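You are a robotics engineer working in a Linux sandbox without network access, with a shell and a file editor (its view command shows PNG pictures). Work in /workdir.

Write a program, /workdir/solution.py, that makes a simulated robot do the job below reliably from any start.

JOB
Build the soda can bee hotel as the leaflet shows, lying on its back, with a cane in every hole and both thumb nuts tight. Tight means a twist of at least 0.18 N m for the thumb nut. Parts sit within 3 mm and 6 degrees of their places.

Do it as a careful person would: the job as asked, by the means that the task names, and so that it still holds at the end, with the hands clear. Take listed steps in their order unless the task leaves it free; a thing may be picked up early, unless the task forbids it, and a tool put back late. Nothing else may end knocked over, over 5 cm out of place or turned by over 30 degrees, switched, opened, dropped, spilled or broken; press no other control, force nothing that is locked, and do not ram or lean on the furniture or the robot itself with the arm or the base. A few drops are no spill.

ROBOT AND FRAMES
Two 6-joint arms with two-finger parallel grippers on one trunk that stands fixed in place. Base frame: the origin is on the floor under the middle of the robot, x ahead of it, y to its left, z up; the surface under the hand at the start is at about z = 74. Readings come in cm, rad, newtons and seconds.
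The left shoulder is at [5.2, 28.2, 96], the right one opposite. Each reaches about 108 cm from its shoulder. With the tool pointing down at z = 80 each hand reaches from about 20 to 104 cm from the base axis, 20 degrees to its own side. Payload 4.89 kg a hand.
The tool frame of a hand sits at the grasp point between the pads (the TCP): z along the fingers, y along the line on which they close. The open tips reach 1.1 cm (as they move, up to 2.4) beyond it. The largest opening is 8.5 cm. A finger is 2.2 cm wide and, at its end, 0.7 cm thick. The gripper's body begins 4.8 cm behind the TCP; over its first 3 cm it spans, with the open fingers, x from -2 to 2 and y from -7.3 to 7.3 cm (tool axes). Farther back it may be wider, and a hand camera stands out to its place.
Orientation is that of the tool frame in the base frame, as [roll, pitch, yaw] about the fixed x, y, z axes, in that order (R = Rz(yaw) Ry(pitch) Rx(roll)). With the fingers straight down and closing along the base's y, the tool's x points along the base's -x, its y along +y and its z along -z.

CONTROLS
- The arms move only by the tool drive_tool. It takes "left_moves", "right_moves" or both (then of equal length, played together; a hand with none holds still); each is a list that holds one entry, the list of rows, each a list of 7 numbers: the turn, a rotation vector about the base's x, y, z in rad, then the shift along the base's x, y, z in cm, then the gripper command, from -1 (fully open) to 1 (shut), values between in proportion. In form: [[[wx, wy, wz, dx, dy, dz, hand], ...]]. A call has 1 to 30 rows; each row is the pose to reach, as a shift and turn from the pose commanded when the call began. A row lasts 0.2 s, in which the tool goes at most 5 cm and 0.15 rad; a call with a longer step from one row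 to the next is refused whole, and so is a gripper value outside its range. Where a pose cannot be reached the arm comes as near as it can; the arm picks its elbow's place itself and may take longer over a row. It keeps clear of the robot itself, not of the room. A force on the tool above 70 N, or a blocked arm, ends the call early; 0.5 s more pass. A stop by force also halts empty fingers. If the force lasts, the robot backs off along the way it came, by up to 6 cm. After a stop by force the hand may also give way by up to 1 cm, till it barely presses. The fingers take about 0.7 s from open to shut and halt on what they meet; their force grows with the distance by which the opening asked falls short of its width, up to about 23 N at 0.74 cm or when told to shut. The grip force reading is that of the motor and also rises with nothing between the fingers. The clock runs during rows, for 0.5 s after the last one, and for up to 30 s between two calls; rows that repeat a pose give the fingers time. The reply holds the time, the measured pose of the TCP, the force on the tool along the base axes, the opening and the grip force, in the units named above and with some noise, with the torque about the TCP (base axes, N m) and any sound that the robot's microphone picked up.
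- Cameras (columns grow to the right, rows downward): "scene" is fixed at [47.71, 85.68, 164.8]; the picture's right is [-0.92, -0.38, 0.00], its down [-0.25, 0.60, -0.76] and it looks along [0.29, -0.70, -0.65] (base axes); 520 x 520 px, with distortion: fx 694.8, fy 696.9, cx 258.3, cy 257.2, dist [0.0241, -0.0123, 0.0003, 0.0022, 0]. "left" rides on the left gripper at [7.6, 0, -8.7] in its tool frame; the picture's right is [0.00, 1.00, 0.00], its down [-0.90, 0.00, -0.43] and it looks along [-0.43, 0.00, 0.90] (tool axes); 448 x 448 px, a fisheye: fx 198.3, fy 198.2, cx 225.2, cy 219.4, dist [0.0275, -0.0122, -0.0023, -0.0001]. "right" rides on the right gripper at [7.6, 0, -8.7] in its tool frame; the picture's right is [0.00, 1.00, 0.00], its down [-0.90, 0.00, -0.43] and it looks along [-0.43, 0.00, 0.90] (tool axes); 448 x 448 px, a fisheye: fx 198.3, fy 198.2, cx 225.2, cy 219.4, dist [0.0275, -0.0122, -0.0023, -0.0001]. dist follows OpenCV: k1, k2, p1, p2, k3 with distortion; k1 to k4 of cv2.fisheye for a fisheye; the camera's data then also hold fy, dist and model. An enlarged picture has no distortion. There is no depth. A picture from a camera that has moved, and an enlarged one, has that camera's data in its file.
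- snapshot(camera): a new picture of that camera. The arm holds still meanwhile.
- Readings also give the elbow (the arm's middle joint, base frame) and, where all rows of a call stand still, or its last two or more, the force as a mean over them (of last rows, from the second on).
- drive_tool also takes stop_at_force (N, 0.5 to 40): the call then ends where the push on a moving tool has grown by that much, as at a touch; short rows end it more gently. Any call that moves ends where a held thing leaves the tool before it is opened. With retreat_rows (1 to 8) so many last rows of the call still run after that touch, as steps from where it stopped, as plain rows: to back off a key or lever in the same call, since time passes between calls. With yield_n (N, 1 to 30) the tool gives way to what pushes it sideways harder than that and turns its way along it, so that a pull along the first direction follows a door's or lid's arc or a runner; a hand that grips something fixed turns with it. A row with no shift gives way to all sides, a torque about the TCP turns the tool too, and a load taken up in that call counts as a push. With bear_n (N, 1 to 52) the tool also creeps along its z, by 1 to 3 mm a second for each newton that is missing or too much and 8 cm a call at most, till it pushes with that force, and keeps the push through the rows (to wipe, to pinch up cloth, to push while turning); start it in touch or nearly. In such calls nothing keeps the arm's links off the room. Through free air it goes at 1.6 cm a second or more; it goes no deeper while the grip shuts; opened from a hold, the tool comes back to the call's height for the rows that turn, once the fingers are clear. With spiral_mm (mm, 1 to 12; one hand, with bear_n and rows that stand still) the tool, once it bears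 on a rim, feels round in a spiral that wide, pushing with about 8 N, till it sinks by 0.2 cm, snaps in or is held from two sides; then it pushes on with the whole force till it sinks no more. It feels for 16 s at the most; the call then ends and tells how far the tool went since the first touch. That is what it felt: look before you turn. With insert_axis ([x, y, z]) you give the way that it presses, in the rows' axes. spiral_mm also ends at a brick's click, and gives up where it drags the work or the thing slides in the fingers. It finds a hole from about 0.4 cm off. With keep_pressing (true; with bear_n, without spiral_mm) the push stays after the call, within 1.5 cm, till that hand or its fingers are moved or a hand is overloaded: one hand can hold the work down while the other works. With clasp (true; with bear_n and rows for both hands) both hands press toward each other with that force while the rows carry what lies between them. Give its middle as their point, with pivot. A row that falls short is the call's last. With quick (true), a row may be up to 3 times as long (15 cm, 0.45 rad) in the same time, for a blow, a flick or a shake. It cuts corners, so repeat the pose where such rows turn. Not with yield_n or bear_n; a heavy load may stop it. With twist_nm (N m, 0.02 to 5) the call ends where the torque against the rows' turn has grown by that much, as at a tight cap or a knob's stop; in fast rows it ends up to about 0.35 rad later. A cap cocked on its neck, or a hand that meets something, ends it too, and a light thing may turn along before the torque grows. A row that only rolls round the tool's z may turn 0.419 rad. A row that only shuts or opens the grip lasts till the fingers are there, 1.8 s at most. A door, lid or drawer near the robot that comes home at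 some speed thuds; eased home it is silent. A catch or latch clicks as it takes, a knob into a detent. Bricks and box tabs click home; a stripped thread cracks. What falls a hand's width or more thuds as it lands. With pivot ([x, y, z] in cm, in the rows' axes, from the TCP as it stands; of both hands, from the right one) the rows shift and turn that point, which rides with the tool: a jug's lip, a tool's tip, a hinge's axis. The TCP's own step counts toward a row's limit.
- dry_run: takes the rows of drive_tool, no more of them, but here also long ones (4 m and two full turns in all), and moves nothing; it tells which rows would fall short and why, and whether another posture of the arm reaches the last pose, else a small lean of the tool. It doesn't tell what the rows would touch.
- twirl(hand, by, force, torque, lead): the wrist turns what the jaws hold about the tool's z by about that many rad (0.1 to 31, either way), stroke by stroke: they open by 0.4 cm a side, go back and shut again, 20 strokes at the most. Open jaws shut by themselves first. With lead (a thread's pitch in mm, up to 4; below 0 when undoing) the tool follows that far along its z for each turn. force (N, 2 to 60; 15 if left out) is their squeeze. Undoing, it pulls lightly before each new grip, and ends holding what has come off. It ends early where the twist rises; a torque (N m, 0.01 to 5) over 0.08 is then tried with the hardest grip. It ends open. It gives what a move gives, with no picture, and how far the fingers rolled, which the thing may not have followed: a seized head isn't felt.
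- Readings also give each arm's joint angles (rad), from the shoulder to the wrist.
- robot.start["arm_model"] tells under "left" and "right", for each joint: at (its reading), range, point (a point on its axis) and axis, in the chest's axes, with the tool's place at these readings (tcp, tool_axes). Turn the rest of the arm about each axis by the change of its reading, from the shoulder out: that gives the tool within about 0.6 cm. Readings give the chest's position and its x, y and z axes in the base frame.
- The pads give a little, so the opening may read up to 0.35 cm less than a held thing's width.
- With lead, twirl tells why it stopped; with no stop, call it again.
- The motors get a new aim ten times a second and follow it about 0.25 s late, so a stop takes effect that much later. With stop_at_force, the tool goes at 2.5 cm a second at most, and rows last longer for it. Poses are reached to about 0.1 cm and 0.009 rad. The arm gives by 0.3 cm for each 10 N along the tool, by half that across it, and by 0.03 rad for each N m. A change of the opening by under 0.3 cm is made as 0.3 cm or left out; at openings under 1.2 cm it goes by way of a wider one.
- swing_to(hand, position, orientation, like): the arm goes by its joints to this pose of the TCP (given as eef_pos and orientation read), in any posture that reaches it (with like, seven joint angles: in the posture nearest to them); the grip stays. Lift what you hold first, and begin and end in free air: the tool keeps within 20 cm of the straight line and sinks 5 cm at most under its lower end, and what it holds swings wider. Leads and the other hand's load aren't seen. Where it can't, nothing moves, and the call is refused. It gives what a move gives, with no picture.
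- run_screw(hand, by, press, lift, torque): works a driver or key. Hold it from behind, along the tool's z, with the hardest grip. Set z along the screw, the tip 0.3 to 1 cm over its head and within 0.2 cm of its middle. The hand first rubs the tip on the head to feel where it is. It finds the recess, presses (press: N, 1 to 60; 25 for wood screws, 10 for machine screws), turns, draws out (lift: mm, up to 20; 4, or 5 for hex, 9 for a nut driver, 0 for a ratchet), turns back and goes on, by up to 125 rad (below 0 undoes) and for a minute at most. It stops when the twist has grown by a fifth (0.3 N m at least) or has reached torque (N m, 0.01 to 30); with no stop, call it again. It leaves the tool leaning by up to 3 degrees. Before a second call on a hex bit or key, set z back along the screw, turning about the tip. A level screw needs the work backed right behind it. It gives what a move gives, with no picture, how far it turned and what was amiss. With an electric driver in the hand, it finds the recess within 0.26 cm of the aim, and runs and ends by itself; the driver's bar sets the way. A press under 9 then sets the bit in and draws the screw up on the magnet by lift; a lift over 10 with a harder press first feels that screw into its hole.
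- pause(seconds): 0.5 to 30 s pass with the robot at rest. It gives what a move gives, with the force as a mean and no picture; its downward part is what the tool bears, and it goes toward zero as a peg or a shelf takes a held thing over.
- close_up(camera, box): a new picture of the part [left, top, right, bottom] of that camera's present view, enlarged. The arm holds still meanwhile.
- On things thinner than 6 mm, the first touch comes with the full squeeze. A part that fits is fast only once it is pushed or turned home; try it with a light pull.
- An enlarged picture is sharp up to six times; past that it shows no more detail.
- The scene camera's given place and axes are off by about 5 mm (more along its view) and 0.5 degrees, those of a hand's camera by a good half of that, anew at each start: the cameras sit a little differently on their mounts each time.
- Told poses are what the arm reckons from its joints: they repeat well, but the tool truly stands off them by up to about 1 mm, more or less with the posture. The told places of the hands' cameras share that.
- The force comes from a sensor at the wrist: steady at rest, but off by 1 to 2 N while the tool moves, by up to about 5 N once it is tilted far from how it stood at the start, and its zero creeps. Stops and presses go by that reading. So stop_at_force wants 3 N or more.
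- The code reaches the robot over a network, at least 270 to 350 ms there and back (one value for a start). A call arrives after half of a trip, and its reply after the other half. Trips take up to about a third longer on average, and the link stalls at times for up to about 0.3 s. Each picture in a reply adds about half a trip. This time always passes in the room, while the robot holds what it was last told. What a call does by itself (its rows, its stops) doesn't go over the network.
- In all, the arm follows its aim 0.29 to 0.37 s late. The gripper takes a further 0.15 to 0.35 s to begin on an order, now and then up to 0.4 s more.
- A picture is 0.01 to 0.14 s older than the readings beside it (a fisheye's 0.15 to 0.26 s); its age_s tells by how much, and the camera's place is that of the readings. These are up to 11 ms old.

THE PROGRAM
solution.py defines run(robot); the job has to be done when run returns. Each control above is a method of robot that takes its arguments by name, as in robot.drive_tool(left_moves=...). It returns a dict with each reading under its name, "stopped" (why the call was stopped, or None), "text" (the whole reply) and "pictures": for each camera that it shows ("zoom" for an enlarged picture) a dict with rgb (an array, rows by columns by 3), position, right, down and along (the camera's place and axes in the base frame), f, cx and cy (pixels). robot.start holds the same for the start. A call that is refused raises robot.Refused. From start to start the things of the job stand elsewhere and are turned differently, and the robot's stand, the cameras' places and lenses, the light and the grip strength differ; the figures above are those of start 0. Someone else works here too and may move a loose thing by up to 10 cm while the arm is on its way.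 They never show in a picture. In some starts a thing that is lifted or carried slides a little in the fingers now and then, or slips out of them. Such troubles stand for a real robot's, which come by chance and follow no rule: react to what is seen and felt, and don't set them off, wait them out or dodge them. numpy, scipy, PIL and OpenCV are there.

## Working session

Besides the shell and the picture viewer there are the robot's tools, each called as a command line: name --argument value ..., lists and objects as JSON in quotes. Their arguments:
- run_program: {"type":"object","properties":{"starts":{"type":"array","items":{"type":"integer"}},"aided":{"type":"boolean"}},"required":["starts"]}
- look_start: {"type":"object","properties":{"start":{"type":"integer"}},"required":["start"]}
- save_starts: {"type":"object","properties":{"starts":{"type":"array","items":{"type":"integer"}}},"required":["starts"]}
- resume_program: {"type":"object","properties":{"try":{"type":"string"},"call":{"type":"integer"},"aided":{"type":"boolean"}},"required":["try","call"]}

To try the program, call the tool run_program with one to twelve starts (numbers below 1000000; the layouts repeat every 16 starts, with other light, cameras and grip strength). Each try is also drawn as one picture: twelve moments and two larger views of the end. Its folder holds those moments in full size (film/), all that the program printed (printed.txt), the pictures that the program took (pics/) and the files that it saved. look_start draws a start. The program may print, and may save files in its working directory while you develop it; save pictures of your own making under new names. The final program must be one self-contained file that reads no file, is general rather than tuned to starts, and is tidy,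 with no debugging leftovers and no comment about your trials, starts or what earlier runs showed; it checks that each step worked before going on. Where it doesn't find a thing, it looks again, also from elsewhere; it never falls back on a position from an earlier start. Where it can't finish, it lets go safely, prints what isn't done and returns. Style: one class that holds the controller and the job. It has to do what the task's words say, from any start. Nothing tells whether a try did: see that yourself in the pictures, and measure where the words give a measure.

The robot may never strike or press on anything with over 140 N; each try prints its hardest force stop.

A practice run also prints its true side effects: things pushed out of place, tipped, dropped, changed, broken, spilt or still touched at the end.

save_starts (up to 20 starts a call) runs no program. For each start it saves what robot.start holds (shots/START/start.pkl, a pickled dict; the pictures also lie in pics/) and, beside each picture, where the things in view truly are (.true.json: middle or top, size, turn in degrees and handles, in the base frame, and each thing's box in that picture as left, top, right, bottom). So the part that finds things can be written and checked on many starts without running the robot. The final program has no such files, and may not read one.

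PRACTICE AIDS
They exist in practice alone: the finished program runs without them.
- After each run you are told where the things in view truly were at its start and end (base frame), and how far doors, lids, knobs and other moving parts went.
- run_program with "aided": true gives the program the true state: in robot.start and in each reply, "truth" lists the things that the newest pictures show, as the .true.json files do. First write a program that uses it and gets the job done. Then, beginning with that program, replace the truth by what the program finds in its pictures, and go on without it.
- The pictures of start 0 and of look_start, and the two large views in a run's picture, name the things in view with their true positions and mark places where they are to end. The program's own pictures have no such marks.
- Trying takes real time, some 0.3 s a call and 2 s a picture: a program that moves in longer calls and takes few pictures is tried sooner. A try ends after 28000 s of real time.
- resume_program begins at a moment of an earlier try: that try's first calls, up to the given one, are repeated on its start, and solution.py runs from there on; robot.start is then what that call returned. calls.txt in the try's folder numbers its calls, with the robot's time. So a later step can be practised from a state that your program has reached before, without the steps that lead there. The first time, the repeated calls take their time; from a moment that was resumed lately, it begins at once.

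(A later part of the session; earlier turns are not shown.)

```bash
cd /workdir && cat src/4_job.py
```

```text
    # ---------------------------------------------------------------- finding the parts

    def locate(self, things, pictures=None):
        """Searches the table for these things, from other places again while one is missing."""
        missing = list(things)
        for again in range(3):
            pictures = self.survey(again) if again or not pictures else pictures
            for thing in missing:
                thing.local = flat(z=-TABLE)
            missing = [thing for thing in missing if not self.search(thing, pictures)]
            if not missing:
                return pictures
        raise RuntimeError("cannot find the " + missing[0].kind)

    def calibrate(self, hand):
        """Finds how the hand's camera truly sits, from pictures of the back board at several rolls."""
        base, middle = self.arms[hand].base, carry(self.board.local, (0, 4, 0))
        way = (middle - base)[:2]
        place = base[:2] + way * min(1, 83 / norm(way))
        heading = self.posture(hand, hand_pose((*place, TRAVEL)))[1]
        pictures = []
        for roll, height in ((-2.4, 8), (-1.2, 4), (0, 8), (1.2, 4), (2.4, 8)):
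            self.travel(hand, hand_pose((*place, TRAVEL + height), heading + roll))
            pictures.append(self.shoot(hand, self.points([self.board])))
        fix = self.camera_fix[hand]
        self.level(self.board)
        self.fit(self.board, pictures[2:3], (0.8, 0.8, 0, 0, 0, 0.04))
        for slack in (1, 0.3):
            share = self.fit(self.board, pictures, (0.3, 0.3, 0, 0, 0, 0.02),
                             camera_spread=slack * np.repeat([0.3, 0.006], 3))
        if share < SEEN:
            self.camera_fix[hand] = fix
        return share >= SEEN

    def find_parts(self):
        self.learn_cameras()
        self.board = self.add("back board", flat())
        pictures = self.locate([self.board])
        for hand in HANDS:
            for _ in range(3):
                if self.calibrate(hand):
                    break
                pictures = self.locate([self.board])
        rack, holder, *loose = [self.add(kind, flat()) for kind in (
            "roof rack", "cane holder", "face plate", "can sleeve", "thumb nut", "thumb nut")]
        for y in (-2.5, 2.5):
            self.add("roof board", flat(0, y, 0.5), rack)
        for x, y in HOLDER_HOLES:
            self.add("cane", flat(x, y, 0.5), holder)
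        self.locate([rack, holder] + loose, pictures)
        self.map_bench(pictures)

    def map_bench(self, pictures):
        """Notes the stretch of table that the parts span, the leaflet's side of it and dark things nearby."""
        points = self.points(self.things)[:, :2]
        self.bench = points[ConvexHull(points).vertices]
        clutter = []
        for start, end in zip(self.bench, np.roll(self.bench, -1, 0)):
            out = np.array([end[1] - start[1], start[0] - end[0]]) / norm(end - start)
            if out[0] > 0.5:
                clutter += [(*(at + out * (2.5 + 0.42 * z)), TABLE + z) for z in range(2, 28, 2)
                            for at in np.linspace(start, end, 1 + int(norm(end - start) / 2))]
        for z in (4, 6, 7.5):
            dark, valid = self.plan_views(pictures, "dark", z)
            solid = np.uint8((valid.sum(0) >= 2) & ((dark * valid).sum(0) > 0.8 * valid.sum(0)))
            solid = cv2.morphologyEx(solid, cv2.MORPH_OPEN, np.ones((2, 2)))[::2, ::2] > 0
            for low in (z, z - 3):
                clutter += list(self.cell_places(low)[::2, ::2][solid])
        self.clutter = np.reshape(clutter, (-1, 3))

    @staticmethod
    def level(thing):
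        thing.local = flat(*thing.local[:2, 3], TABLE, yaw_of(thing.local))

    def spot(self, hand, thing, slack=0.4, spread=(0.1, 0.1, 0.03)):
        """Measures a thing anew from where the hand is, and first whatever it stands on."""
        chain = [thing]
        while chain[0].parent is not None:
            chain.insert(0, chain[0].parent)
        pictures = [self.shoot(hand, self.points([chain[0], thing]))]
        if thing.parent is not None:
            pictures.append(self.shoot(hand, self.points([thing])))
        self.level(chain[0])
        turn = 0.08 * slack * (MODELS[chain[0].kind].turns <= 2)
        seen = self.refit(chain[0], pictures, (slack, slack, 0.03, 0, 0, turn), chain[0] is not self.board)
        if seen and thing.parent is not None:
            turn = 0.01 * (MODELS[thing.kind].turns <= 2)
            seen = self.refit(thing, pictures, (*spread, 0.015, 0.015, turn), False)
        return seen

    # ---------------------------------------------------------------- planning

    def obstacles(self, but):
        return np.vstack([self.clutter, self.points(
            thing for thing in self.things if thing is not but and thing.parent not in HANDS)])

    def reach_cost(self, hand, poses):
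        spare, _, roll = self.posture(hand, poses)
        spare = np.minimum(spare, self.posture(hand, flat(z=3) @ poses)[0])
        return (0.1 * np.maximum(0, 6 - spare) ** 2 + 30 * (spare < 0.5)
                + 0.15 * roll ** 2 + 30 * (abs(roll) > ROLL_LIMIT))

    @staticmethod
    def crowding_cost(poses, gap, obstacles):
        middle = poses[..., :3, 3].reshape(-1, 3).mean(0)
        near = obstacles[(norm((obstacles - middle)[:, :2], axis=1) < 20) & (obstacles[:, 2] > middle[2] - 4)]
        solids = gripper_solids(gap)
        room = [outside(carry(inv(pose), near), solids).min(initial=9) for pose in poses.reshape(-1, 4, 4)]
        room = np.reshape(room, poses.shape[:-2])
        return 2 * np.maximum(0, 1.2 - room) ** 2 + 8 * ramp(-room, -0.3, 0.2)

    def plan(self, part, seat):
        """The best free hand and grasp to bring a part to a seat."""
        way, plans = HANDLING[part.kind], []
        obstacles = self.obstacles(None if part is self.board else part)
        picks, places = self.pose(part) @ way.grasps, seat @ way.grasps
        pick_room = self.crowding_cost(picks, way.opening, obstacles)
        place_room = 0 if part is self.board else self.crowding_cost(
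            flat(z=way.hold) @ places, way.width + 1.0, obstacles)
        for hand in (hand for hand in HANDS if not self.load(hand)):
            pick, place = self.reach_cost(hand, picks) + pick_room, self.reach_cost(hand, places) + place_room
            costs = pick[:, :, None] + place[:, None, :] + (2 * way.leans ** 2 - 0.5 * way.leans)[:, None, None]
            if part is self.board:
                costs = costs + 99 * (1 - np.eye(4))
            best = np.unravel_index(costs.argmin(), costs.shape)
            plans.append(SimpleNamespace(cost=costs.min(), hand=hand, grasp=way.grasps[best[:2]]))
        return min(plans, key=lambda plan: plan.cost)

    def best_turn(self, hand, step):
        """How to turn the held part about its own axis, so that the hand has reach and room at the seat."""
        way, turns = HANDLING[step.kind], spins(HANDLING[step.kind].grasps.shape[1])
        places = flat(z=way.hold) @ self.pose(step.on) @ step.seat @ turns @ inv(step.part.local)
        return turns[np.argmin(self.reach_cost(hand, places)
                               + self.crowding_cost(places, way.width + 1.0, self.obstacles(step.part)))]

    def strain(self, step, board_poses):
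        """How far a step's seat would lie beyond the easy reach of the hands that can bring its part."""
        reach = HANDLING[step.kind].reach
        seat = carry(board_poses, (inv(self.board.local) @ self.pose(step.on) @ step.seat)[:3, 3])
        hands = [step.part.parent] if step.part.parent in HANDS else HANDS
        bases = np.array([self.arms[hand].base for hand in hands])
        fetch = norm((bases - self.pose(step.part)[:3, 3])[:, :2], axis=1)
        return np.min([norm((seat - base)[..., :2], axis=-1) for base in bases[fetch <= max(reach, fetch.min())]],
                      0) - reach

    def board_goal(self, steps):
        """Where to slide the back board so that the steps are in reach, by a clear way over the bench."""
        centre = self.board.local @ flat(y=4)
        shifts = np.stack(np.meshgrid(np.arange(-16, 5.0), np.arange(-14, 15.0), np.arange(-0.6, 0.61, 0.15)),
                          -1).reshape(-1, 3)

        def slid(shift):
            turned = rot(shift * (0, 0, 1)) @ centre[:3, :3]
            return frame(centre[:3, 3] + shift * (1, 1, 0), turned) @ flat(y=-4)

        goals = slid(shifts)
        costs = 0.05 * norm(shifts * (1, 1, 14), axis=1)
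        for step in steps:
            costs += (1 if step is steps[0] else 0.05) * np.maximum(0, self.strain(step, goals) + 1.5) ** 2
        others = np.vstack([self.clutter[self.clutter[:, 2] < TABLE + 5], self.points(
            thing for thing in self.things if self.root(thing) is not self.board)]) * (1, 1, 0)
        body, rim = [prism(PENTAGON, -1e3, 1e3)], np.c_[PENTAGON, np.zeros(5)]
        bench = ConvexHull(self.bench).equations

        def room(pose):
            beyond = (carry(pose, rim)[:, :2] @ bench[:, :2].T + bench[:, 2]).max()
            return min(outside(carry(inv(pose), others), body).min(), 2.2 - beyond)

        least = min(1.0, room(self.board.local) - 0.1)
        for k in np.argsort(costs):
            if all(room(slid(shifts[k] * share)) >= least for share in np.arange(1, 0, -0.125)):
                return goals[k]

    @staticmethod
    def root(thing):
        while thing.parent is not None and thing.parent not in HANDS:
            thing = thing.parent
        return thing

    # ---------------------------------------------------------------- handling

    def take(self, part, plan):
        """Closes a hand on a part, looking at it from above and again between the open fingers."""
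        hand, way = plan.hand, HANDLING[part.kind]
        self.set_grip(way.opening, hand)
        self.travel(hand, self.aloft(hand, flat(z=4) @ self.pose(part) @ plan.grasp))
        if not self.spot(hand, part):
            raise RuntimeError(f"the {part.kind} is not where it was")
        goal = self.pose(part) @ plan.grasp
        above = max(1.0, self.points([part])[:, 2].max() + 3.2 - goal[2, 3])
        if self.move(hand, flat(z=above) @ goal) or not self.spot(hand, part, 0.15):
            raise RuntimeError(f"the {part.kind} is not where it was")
        if self.move(hand, self.pose(part) @ plan.grasp, pace=0.4, stop_at_force=6):
            raise RuntimeError(f"the way to the {part.kind} is blocked")
        self.jaws(hand, way.closed)
        if not self.holds(hand, part):
            raise RuntimeError(f"the fingers missed the {part.kind}")

    def holds(self, hand, part):
        return abs(self.gap(hand) - HANDLING[part.kind].width) < 0.4 and self.reading[hand + "_finger_force"] > 4

    def attach(self, thing, parent):
        pose = self.pose(thing)
        thing.parent, thing.local = parent, np.eye(4)
        thing.local = inv(self.pose(thing)) @ pose

    def pick_up(self, step):
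        part = step.part
        plan = self.plan(part, self.pose(step.on) @ step.seat)
        self.take(part, plan)
        step.source, step.taken_at = (part.parent, part.local), self.tool(plan.hand)
        off = inv(step.taken_at) @ self.pose(part) @ plan.grasp
        part.gripped = twist(np.r_[off[:3, 3], rotvec(off[:3, :3])] * (1, 0, 1, 0, 1, 0)) @ inv(plan.grasp)
        part.parent, part.local = plan.hand, part.gripped
        self.rise(plan.hand, 3.2)
        self.check_load(plan.hand)

    def check_load(self, hand, pictures=None):
        """Measures how the part sits in the fingers, and notes it if it has slid."""
        part, fits = self.load(hand), []
        pictures = pictures or [self.shoot(hand, self.points([part]))]
        spin = 0.006 * (MODELS[part.kind].turns <= 2)
        for across, along, swing in ((0.05, 0.04, 0.025), (0.3, 0.5, 0.12)):
            part.local = part.gripped
            fits.append((self.fit(part, pictures, (across, 0.04, along, 0.008, swing, spin), False), part.local))
        slid = fits[1][0] > max(SEEN, fits[0][0] + 0.08)
        share, part.local = fits[slid]
        if share < SEEN or not self.holds(hand, part):
            raise RuntimeError(f"the {part.kind} has slipped")
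        if slid:
            part.gripped = part.local

    def rise(self, hand, height):
        self.move(hand, flat(z=height) @ self.tool(hand), pace=1.2)

    def slide_board(self, goal):
        """Draws the back board over the table by its ridge post."""
        plan = self.plan(self.board, goal)
        self.take(self.board, plan)
        hold = inv(self.board.local) @ self.tool(plan.hand)
        self.move(plan.hand, flat(z=0.05) @ goal @ hold, pace=0.35, stop_at_force=12)
        self.board.local = self.tool(plan.hand) @ inv(hold)
        self.jaws(plan.hand, HANDLING["back board"].opening)
        self.rise(plan.hand, 5.5)
        if not self.spot(plan.hand, self.board):
            raise RuntimeError("the back board is not where it was drawn to")

    def make_room(self, steps):
        if self.strain(steps[0], self.board.local) > 0:
            goal = self.board_goal(steps)
            if self.strain(steps[0], goal) < self.strain(steps[0], self.board.local) - 0.7:
                self.slide_board(goal)

    def sight(self, hand, step):
        """Measures the seat and the held part in the same pictures."""
        part, seat = self.load(hand), self.pose(step.on) @ step.seat
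        near = carry(flat(z=HANDLING[part.kind].entry) @ seat, MODELS[part.kind].points * (1, 1, 0))
        pictures = [self.shoot(hand, self.points([self.board])),
                    self.shoot(hand, np.vstack([self.points([part]), near]))]
        self.check_load(hand, pictures)
        self.level(self.board)
        if not self.refit(self.board, pictures, (0.25, 0.25, 0.03, 0, 0, 0.02), False):
            raise RuntimeError("the back board is not where it was")
        if step.on is not self.board:
            self.refit(step.on, pictures, (0.04, 0.04, 0.01, 0, 0, 0.005), False)

    def over_seat(self, hand, step, height, lean=np.eye(4), rigid=False):
        """The tool's pose with the held part this high over its seat. The arm cannot make very small
        turns, so these are left out, and with rigid all of them: then the part is centred at the rim."""
        now, anchor = self.pose(step.part), (0, 0, max(0, HANDLING[step.kind].entry - height))
        place = flat(z=height) @ self.pose(step.on) @ step.seat @ lean @ step.turn
        off = rotvec(place[:3, :3] @ now[:3, :3].T)
        if rigid or (norm(off[:2]) < 0.012 and abs(off[2]) < (0.006 if MODELS[step.kind].turns <= 2 else 0.05)):
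            return frame(carry(place, anchor) - carry(now, anchor)) @ self.tool(hand)
        return place @ inv(step.part.local)

    def height_over_seat(self, step):
        return (self.pose(step.part) - self.pose(step.on) @ step.seat)[2, 3]

    def ease_roof(self, hand, step):
        """Presses lightly while the roof board's low corner slides into the slot and on to its end, then rights it."""
        stages = np.array([ROOF_START, (*ROOF_START[:3], 0.1), (ROOF_START[0], 0.01, 0.1, 0.04), (0, 0, 0.1, 0.04)])
        shares = np.interp(np.arange(1, 31), (0, 7, 10, 17, 19, 23), (0, 1, 1, 2, 2, 3))
        tool, seat, rows = self.tool(hand), flat(z=HANDLING[step.kind].entry) @ self.board.local @ step.seat, []
        grip = inv(seat @ roof_lean(step.side, *ROOF_START)) @ tool
        for stage in np.transpose([np.interp(shares, range(4), column) for column in stages.T]):
            pose = seat @ roof_lean(step.side, *stage) @ grip
            rows.append(np.r_[rotvec(pose[:3, :3] @ tool[:3, :3].T), (pose - tool)[:3, 3]])
        self.drive(hand, rows, bear_n=4.5, insert_axis=[0, 0, -1])

    def set_in(self, hand, step):
        """Lines the held part up over its seat and lowers it under a force guard."""
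        way, roof, step.turn = HANDLING[step.kind], step.kind == "roof board", self.best_turn(hand, step)
        lean = roof_lean(step.side, *ROOF_START) if roof else np.eye(4)
        aside = flat(0.55 * step.side * roof) @ lean
        self.travel(hand, self.aloft(hand, self.over_seat(hand, step, way.hover, aside)))
        self.sight(hand, step)
        if roof:
            self.move(hand, self.over_seat(hand, step, RIDGE_Z + 0.5 - FLOOR_Z, aside))
            self.sight(hand, step)
        if self.move(hand, self.over_seat(hand, step, way.hover + 0.2, aside), pace=0.5, stop_at_force=5):
            raise RuntimeError(f"the way to the {step.kind}'s seat is blocked")
        for attempt in range(6):
            aim = flat(*0.05 * bool(attempt) * np.array([np.cos(2.4 * attempt), np.sin(2.4 * attempt)])) @ lean
            self.sight(hand, step)
            for tries in range(4):
                goal = self.over_seat(hand, step, way.hover, aim, tries > 1)
                if np.allclose(goal[:2], self.tool(hand)[:2], 0, [1e-4, 1e-4, 1e-4, way.play]):
                    break
                self.move(hand, flat(z=0.4) @ goal, goal, pace=1.0)
                if tries == 0:
                    self.sight(hand, step)
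            entered = way.entry - (0.15 if roof else 0.7)
            stopped = self.move(hand, self.over_seat(hand, step, entered, aim, True), pace=0.12, stop_at_force=4)
            if roof:
                self.ease_roof(hand, step)
            elif not stopped:
                self.move(hand, self.over_seat(hand, step, way.hold or -0.2, aim, True), pace=0.3, stop_at_force=5)
            self.check_load(hand)
            if self.height_over_seat(step) < way.hold + way.short:
                return
            self.move(hand, flat(z=way.hover + 0.4 - self.height_over_seat(step)) @ self.tool(hand), pace=0.5)
        raise RuntimeError(f"the {step.kind} does not go in")

    def spin(self, hand, angle):
        """Turns a loose nut by an angle, then opens, winds back by a full stroke and grips it again."""
        way, axis = HANDLING["thumb nut"], self.tool(hand)[:3, 2]
        ahead = np.linspace(0, angle, 1 + int(np.ceil(angle / 0.415)))
        back = np.linspace(angle, angle - STROKE, 14)
        sink = THREAD_PITCH * angle / (2 * np.pi)
        turns = [(turn, way.closed) for turn in ahead] + [(turn, way.width + 1.1) for turn in back]
        turns.append((back[-1], way.closed))
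        self.call("drive_tool", **{hand + "_moves": [[[*map(float, axis * turn), 0, 0, -sink, 1 - gap / 4.25]
                                                      for turn, gap in turns]]})

    def tighten(self, hand, push, seated):
        """One stroke on a nut, bearing down so that the board stays put. Gives the highest torque felt
        and whether the pads slid down to the plate, where they would feign a torque."""
        idle, top = self.reading[hand + "_moment"][2], self.tool(hand)[2, 3]
        press, torques = dict(bear_n=push, keep_pressing=True), [0.0]
        for _ in range(14):
            if seated:
                self.roll(hand, -0.15 if torques[-1] < 0.1 else -0.07, **press)
            else:
                seated = self.roll(hand, self.wrist(hand) - 2.2, 0.2, twist_nm=0.08, **press)
            if top - self.tool(hand)[2, 3] > 0.8:
                return max(torques), True
            torques.append(self.reading[hand + "_moment"][2] - idle)
            seated = seated or torques[-1] > 0.06
            stalled = len(torques) > 4 and max(torques[-3:]) < max(torques[:-3]) + 0.02
            if not seated or stalled or torques[-1] >= NUT_TORQUE or self.wrist(hand) > ROLL_LIMIT:
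                break
        return max(torques), False

    def screw(self, hand, step):
        """Spins a nut most of the way down its stud, then takes it anew for each stroke until it is tight."""
        nut, way, stud = step.part, HANDLING[step.kind], step.seat[:2, 3]
        push, highest, enough = self.reading[hand + "_finger_force"] / 3, 0.0, NUT_TORQUE
        for angle in [float(np.clip(STROKE / 2 - self.wrist(hand), 0.1, STROKE))] + [STROKE] * 5:
            self.spin(hand, angle)
        self.jaws(hand, way.width + 1.2)
        nut.local = flat(z=0.1) @ step.seat
        for _ in range(12):
            self.roll(hand, self.wrist(hand) + 2.8, rise=0.8)
            nut.local = flat(*stud, nut.local[2, 3])
            if not self.spot(hand, nut, 0.3, (0.03, 0.03, 0.25)):
                raise RuntimeError("the thumb nut is not on its stud")
            height = max(NUT_Z + 0.1, nut.local[2, 3] - 0.1) + 0.2 + way.grasps[0, 0, 2, 3]
            self.move(hand, frame(carry(self.board.local, (*stud, height)) - self.tool(hand)[:3, 3]) @ self.tool(hand))
            self.jaws(hand, way.closed)
            torque, slid = self.tighten(hand, push, highest > 0.12)
            self.set_grip(way.width + 1.2, hand)
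            self.drive(hand, [(0, 0, 0, 0, 0, 0.5)] * 4)
            highest, push = max(highest, torque), push * (0.7 if slid else 1.2 if torque > 0.12 else 1)
            if highest >= enough:
                return
            enough = max(0.21, enough - 0.03 * (highest > 0.12))
        raise RuntimeError("the thumb nut does not tighten")

    def misfit(self, step):
        """How far a part is from its seat, as a share of what can be told apart from being in it."""
        off = inv(self.pose(step.on) @ step.seat) @ self.pose(step.part)
        shift = carry(off, MODELS[step.kind].middle) - MODELS[step.kind].middle
        return max(norm(shift[:2]) / 0.45, abs(shift[2]) / 0.35, np.arccos(min(1, off[2, 2])) / 0.1)

    def fit_part(self, step):
        part = step.part
        if part.parent not in HANDS:
            self.pick_up(step)
        hand = part.parent
        self.set_in(hand, step)
        self.attach(part, step.on)
        if step.kind == "thumb nut":
            self.screw(hand, step)
        else:
            self.jaws(hand, HANDLING[step.kind].width + 1.0)
        self.rise(hand, 4)
        part.local = step.seat.copy()
        if not self.spot(hand, part, 0.15, (0.06, 0.06, 0.15)) or self.misfit(step) > 1:
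            raise RuntimeError(f"the {step.kind} is not in its seat")

    def recover(self, step):
        """After a mishap: frees the hands and finds out where things are now."""
        part = step.part
        if part.parent in HANDS and not self.holds(part.parent, part):
            part.parent, part.local = step.source
        for hand in HANDS:
            if self.tool(hand)[2, 3] < TRAVEL + 4:
                if not self.load(hand):
                    self.jaws(hand, min(8.5, self.gap(hand) + 1.0))
                self.rise(hand, 4)
        pictures = self.survey()
        loose = [self.board] if part.parent in HANDS else [thing for thing in self.things if thing.parent is None]
        moved = [thing for thing in loose if not self.refit(
            thing, pictures, (0.3, 0.3, 0.03, 0, 0, 0.02 * (MODELS[thing.kind].turns <= 2)))]
        self.locate(moved, pictures)

    # ---------------------------------------------------------------- the job

    def list_steps(self):
        """The leaflet's steps in order, each a part and its seat on the board or on the face plate."""
        def parts(kind):
            return [thing for thing in self.things if thing.kind == kind]

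        def add(kind, seats, on=self.board):
            for part, seat in zip(parts(kind), seats):
                self.steps.append(SimpleNamespace(kind=kind, part=part, seat=seat, on=on, side=np.sign(seat[0, 3]),
                                                  source=(part.parent, part.local), done=False))

        add("can sleeve", [flat(z=FLOOR_Z)])
        add("face plate", [flat(z=PLATE_Z)])
        add("thumb nut", [flat(side * STUD_X, 0, NUT_Z) for side in (-1, 1)])
        add("cane", [flat(x, y, CAN_FLOOR_Z - PLATE_Z) for x, y in HOLES], parts("face plate")[0])
        add("roof board", [flat(*slope_point(side, 7.31, 1.08), FLOOR_Z, -side * np.pi / 4) for side in (-1, 1)])

    def build(self):
        if not self.steps:
            self.find_parts()
            self.list_steps()
        for index, step in enumerate(self.steps):
            for attempt in range(4):
                try:
                    if not step.done:
                        self.make_room(self.steps[index:])
                        self.fit_part(step)
                        step.done = True
                except RuntimeError:
                    if attempt == 3:
                        raise
                    self.recover(step)
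        for hand in HANDS:
            self.park(hand)


def run(robot):
    BeeHotelBuilder(robot).build()
```

```bash
cd /workdir && cat dev/hook.py dev.sh mk.sh dev/summ.py dev/skip.py dev/sub.py
```

```text
# ---- development hook (not part of the final program)
import pickle, time, traceback, os, faulthandler
_RESUME=None; _FATAL=['not go in','not tighten','not in its seat']; _T0=time.time(); _DOG=open('watchdog.txt','w')
_NAME={'back board':'back board','can sleeve':'lined can sleeve','face plate':'drilled face plate','thumb nut':'thumb nut','roof rack':'board holder','cane holder':'cane holder','cane':'bamboo cane','roof board':'roof board'}
_LOG=open('log.txt','w'); _B=BeeHotelBuilder; _S=SimpleNamespace(depth=0,calls=0,pics=0,quiet=0)
def _f(v,n=2): return '['+' '.join(f'{x:.{n}f}' for x in np.ravel(v))+']'
def _log(b,*a):
    print(f"{b.reading.get('time',0):6.1f} c{_S.calls:<4}"+' '*_S.depth,*a,file=_LOG,flush=True)
def _true(b,t):
    T=[o for o in b.reading.get('truth') or [] if o['name']==_NAME.get(t.kind)]
    if not T: return ''
    c=carry(b.pose(t),(0,4,6.17) if t.kind=='back board' else (0,0,MODELS[t.kind].points[:,2].max()/2))
    o=min(T,key=lambda o:norm(np.array(o['centre'])-c))
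    return f"err{_f(c-o['centre'])} tilt{o['tilt']}"
def _wrap(name,before=None,after=None):
    f=getattr(_B,name)
    def g(b,*a,**k):
        if before: _log(b,name,before(b,*a,**k)); _S.depth+=1
        try: r=f(b,*a,**k)
        except RuntimeError as e:
            if not hasattr(e,'seen'): e.seen=1; _log(b,'!! TROUBLE',name,e); print('TROUBLE',_S.calls,e)
            if any(w in str(e) for w in _FATAL): raise ValueError(str(e))
            raise
        finally: _S.depth-=bool(before)
        if after:
            m=after(b,r,*a,**k)
            if m: _log(b,name,m)
        return r
    setattr(_B,name,g)
def _fit(b,thing,pictures,spread,*a,_fit=_B.fit,**k):
    old=b.pose(thing); r=_fit(b,thing,pictures,spread,*a,**k); new=b.pose(thing); m=MODELS[thing.kind].middle
    if not _S.quiet: _log(b,'fit',thing.kind,'held' if thing.parent in HANDS else '',f'{r:.2f} d{_f(carry(new,m)-carry(old,m))} r{_f(np.degrees(rotvec(new[:3,:3]@old[:3,:3].T)),1)}',_true(b,thing),'p',*[p.n for p in pictures][:3])
    return r
_B.fit=_fit
def _shoot(b,*a,_shoot=_B.shoot,**k):
    p=_shoot(b,*a,**k); p.n=_S.calls-1
    q=SimpleNamespace(**{k:v for k,v in p.__dict__.items() if k!='image'})
    with open('states.pkl','ab') as f: pickle.dump((p.n,q,b.things,b.camera_fix,{k:v for k,v in b.reading.items() if k not in('pictures','text','arm_model')}),f)
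    return p
_B.shoot=_shoot
def _st(b,h): return f"{h[0]} at{_f(b.reading[h+'_eef_pos'])} F{_f(b.reading[h+'_wrist_force'],1)} Mz{b.reading[h+'_moment'][2]:.2f} gap{b.gap(h):.2f} q6 {b.reading[h+'_joint angles'][6]:.2f}"
def _mv(b,r,h,*w,**k):
    e=(b.tool(h)-w[-1])[:3,3]; a=np.degrees(norm(rotvec(b.tool(h)[:3,:3]@w[-1][:3,:3].T)))
    if r or 'stop_at_force' in k or norm(e)>.2 or a>.9: return f"{_st(b,h)} off{_f(e)} {a:.1f}deg {str(r or '')[:50]}"
_wrap('move',after=_mv)
_wrap('roll',after=lambda b,r,h,angle,*a,**k:f"{angle:.2f} {_st(b,h)} {str(r or '')[:40]}")
_wrap('jaws',after=lambda b,r,h,g:f"{g:.1f} {_st(b,h)} f{b.reading[h+'_finger_force']}")
_wrap('plan',after=lambda b,r,p,s:f"{p.kind} {r.hand} cost {r.cost:.1f} lean {np.degrees(np.arccos(min(1,-r.grasp[2,2]))):.0f}")
_wrap('calibrate',after=lambda b,r,h:f"{h} {r} {_f(b.camera_fix[h][:3,3])} {_f(np.degrees(rotvec(b.camera_fix[h][:3,:3])))}")
_wrap('board_goal',after=lambda b,r,st:f"{_f((r-b.board.local)[:2,3],1)} {np.degrees(wrap(yaw_of(r)-yaw_of(b.board.local))):.0f} strain {b.strain(st[0],b.board.local):.1f}->{b.strain(st[0],r):.1f}")
_wrap('call',after=lambda b,r,n,**k:n=='twirl' and f"twirl {_st(b,k['hand'])} {r['stopped']} {[l for l in r['text'].splitlines() if not l.startswith(('left','right_','chest','time','right joints'))]}")
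_wrap('spin',after=lambda b,r,h,a:f"{a:.1f} {_st(b,h)} {b.reading['stopped'] or ''}")
_wrap('misfit',after=lambda b,r,s:f"{s.kind} {r:.2f}")
_wrap('fit_part',before=lambda b,s,*a:'== '+s.kind)
_wrap('ease_roof',after=lambda b,r,h,s:f'{_st(b,h)} height {b.height_over_seat(s):.2f} {b.reading["stopped"]}')
_wrap('tighten',after=lambda b,r,h,p,s:f'push {p:.1f} torque {r[0]:.2f} slid {r[1]}')
for _n in ('recover','take','set_in','screw','slide_board','survey','locate'): _wrap(_n,before=lambda b,*a,**k:'')
def _search(b,thing,*a,_search=_B.search,**k):
    _S.quiet=1; r=_search(b,thing,*a,**k); _S.quiet=0; _log(b,'search',thing.kind,r,_f(thing.local[:3,3],1),_true(b,thing)); return r
_B.search=_search
class _Robot:
    def __init__(s,r): s._r=r; s.start=r.start; s.Refused=r.Refused; s.b=None
    def __getattr__(s,n):
        f=getattr(s._r,n)
        def g(**k):
            if _S.calls>2500 or time.time()-_T0>3000: raise SystemExit('too long')
            faulthandler.dump_traceback_later(600,exit=True,file=_DOG); _S.calls+=1; r=f(**k); faulthandler.dump_traceback_later(150,exit=True,file=_DOG)
            if 'truth' in r: s.b.reading['truth']=r['truth']
            return r
        return g
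def _dump(b,name,**more):
    d={k:v for k,v in b.__dict__.items() if k!='robot'}
    pickle.dump(dict(state=d,calls=_S.calls,**more),open(name,'wb'))
def _map(b,pics,_map=_B.map_bench):
    _map(b,pics); _dump(b,'survey.pkl',pics=[SimpleNamespace(**{**{k:v for k,v in p.__dict__.items() if k!='clear'},'image':np.round(p.image*4).astype(np.uint16),'colours':None,'ridges':None}) for p in pics])
_B.map_bench=_map
def _room(b,steps,_room=_B.make_room):
    _dump(b,f'at{_S.calls}.pkl'); _room(b,steps)
_B.make_room=_room
_SKIP={}
def _list(b,_list=_B.list_steps):
    _list(b); skip=_SKIP.get(tuple(b.robot.start['left_eef_pos']),_SKIP.get(None,()))
    b.steps=[s for s in b.steps if s.kind not in skip]
_B.list_steps=_list
def run(robot):
    r=_Robot(robot); t0=time.process_time()
    if _RESUME:
        d=pickle.load(open(_RESUME,'rb')); b=r.b=_B.__new__(_B); b.__dict__.update(d['state']); b.robot=r; _S.calls=d['calls']; _dump(b,'at0.pkl')
    else: b=r.b=_B(r)
    try: b.build()
    except Exception: print(traceback.format_exc()[-250:]); open('error.txt','w').write(traceback.format_exc())
    faulthandler.cancel_dump_traceback_later(); print('done',sum(s.done for s in b.steps),'cpu',round(time.process_time()-t0))
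#!/bin/bash
# dev.sh [at-file]  -> solution.py with hook (optionally resuming)
cd /workdir; ./mk.sh src/*.py dev/hook.py; [ -n "$1" ] && echo "_RESUME='/workdir/$1'" >> solution.py; python3 -m py_compile solution.py
#!/bin/bash
cat "$@" > /workdir/solution.py
import sys,re,glob,collections
for run in sorted(sum([glob.glob(f'/workdir/runs/{a}*') for a in sys.argv[1:]],[])):
    L=open(run+'/log.txt').read().splitlines()
    low=collections.defaultdict(lambda:9); prev=None; slides=[]
    for i,l in enumerate(L):
        m=re.search(r' fit ([a-z ]+?) (held)? (\d\.\d\d) d',l)
        if m and i>18:
            k=m[1].split()[-1][:5]+('H' if m[2] else ''); v=float(m[3])
            if m[2]:
                if prev is None: prev=v; continue
                if v>prev+.08: slides.append(l.split()[1]+':'+k)
                v=max(v,prev); prev=None
            low[k]=min(low[k],v)
    roofs=[re.search(r'height (\S+)',l)[1] for l in L if 'ease_roof' in l]
    tq=[re.search(r'torque (\S+) slid (\w)',l).expand(r'\1\2').rstrip('F') for l in L if ' tighten ' in l and 'torque' in l]
    mis=max([float(l.split()[-1]) for l in L if ' misfit ' in l]+[0])
    cost=max([float(re.search(r'cost (\S+)',l)[1]) for l in L if ' plan ' in l]+[0])
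    print(run.split('/')[-1],'roof',*roofs,'| nut',*tq,'| misfit',mis,'cost',cost,'| low',*[f'{k}{v:.2f}' for k,v in low.items() if v<.72],'| slid',*slides,'|',*[l.split()[1]+' '+l.split('TROUBLE')[1] for l in L if 'TROUBLE' in l])
import pickle,sys
d={}
for a in sys.argv[1:]:
    n,k=a.split(':'); key=tuple(pickle.load(open(f'/workdir/shots/{n}/start.pkl','rb'))['left_eef_pos']) if n!='all' else None
    d[key]=[{'n':'thumb nut','c':'cane','r':'roof board','p':'face plate','s':'can sleeve'}[c] for c in k]
print('_SKIP=',d)
def sub(path, old, new, count=1):
    s=open(path).read(); assert old in s, (path, old[:70]); open(path,'w').write(s.replace(old,new,count))
def block(path, start, end, new):
    s=open(path).read(); a=s.index(start); b=s.index(end,a+1) if end else len(s); open(path,'w').write(s[:a]+new+s[b:])
S,A,E,J=['/workdir/src/'+n for n in ('1_shapes.py','2_arm.py','3_eyes.py','4_job.py')]
```

```bash
cd /workdir && ./dev.sh && tail -3 solution.py && nproc && free -g | head -2
```

```text
    try: b.build()
    except Exception: print(traceback.format_exc()[-250:]); open('error.txt','w').write(traceback.format_exc())
    faulthandler.cancel_dump_traceback_later(); print('done',sum(s.done for s in b.steps),'cpu',round(time.process_time()-t0))
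2
               total        used        free      shared  buff/cache   available
Mem:               3           0           3           0           0           3
```

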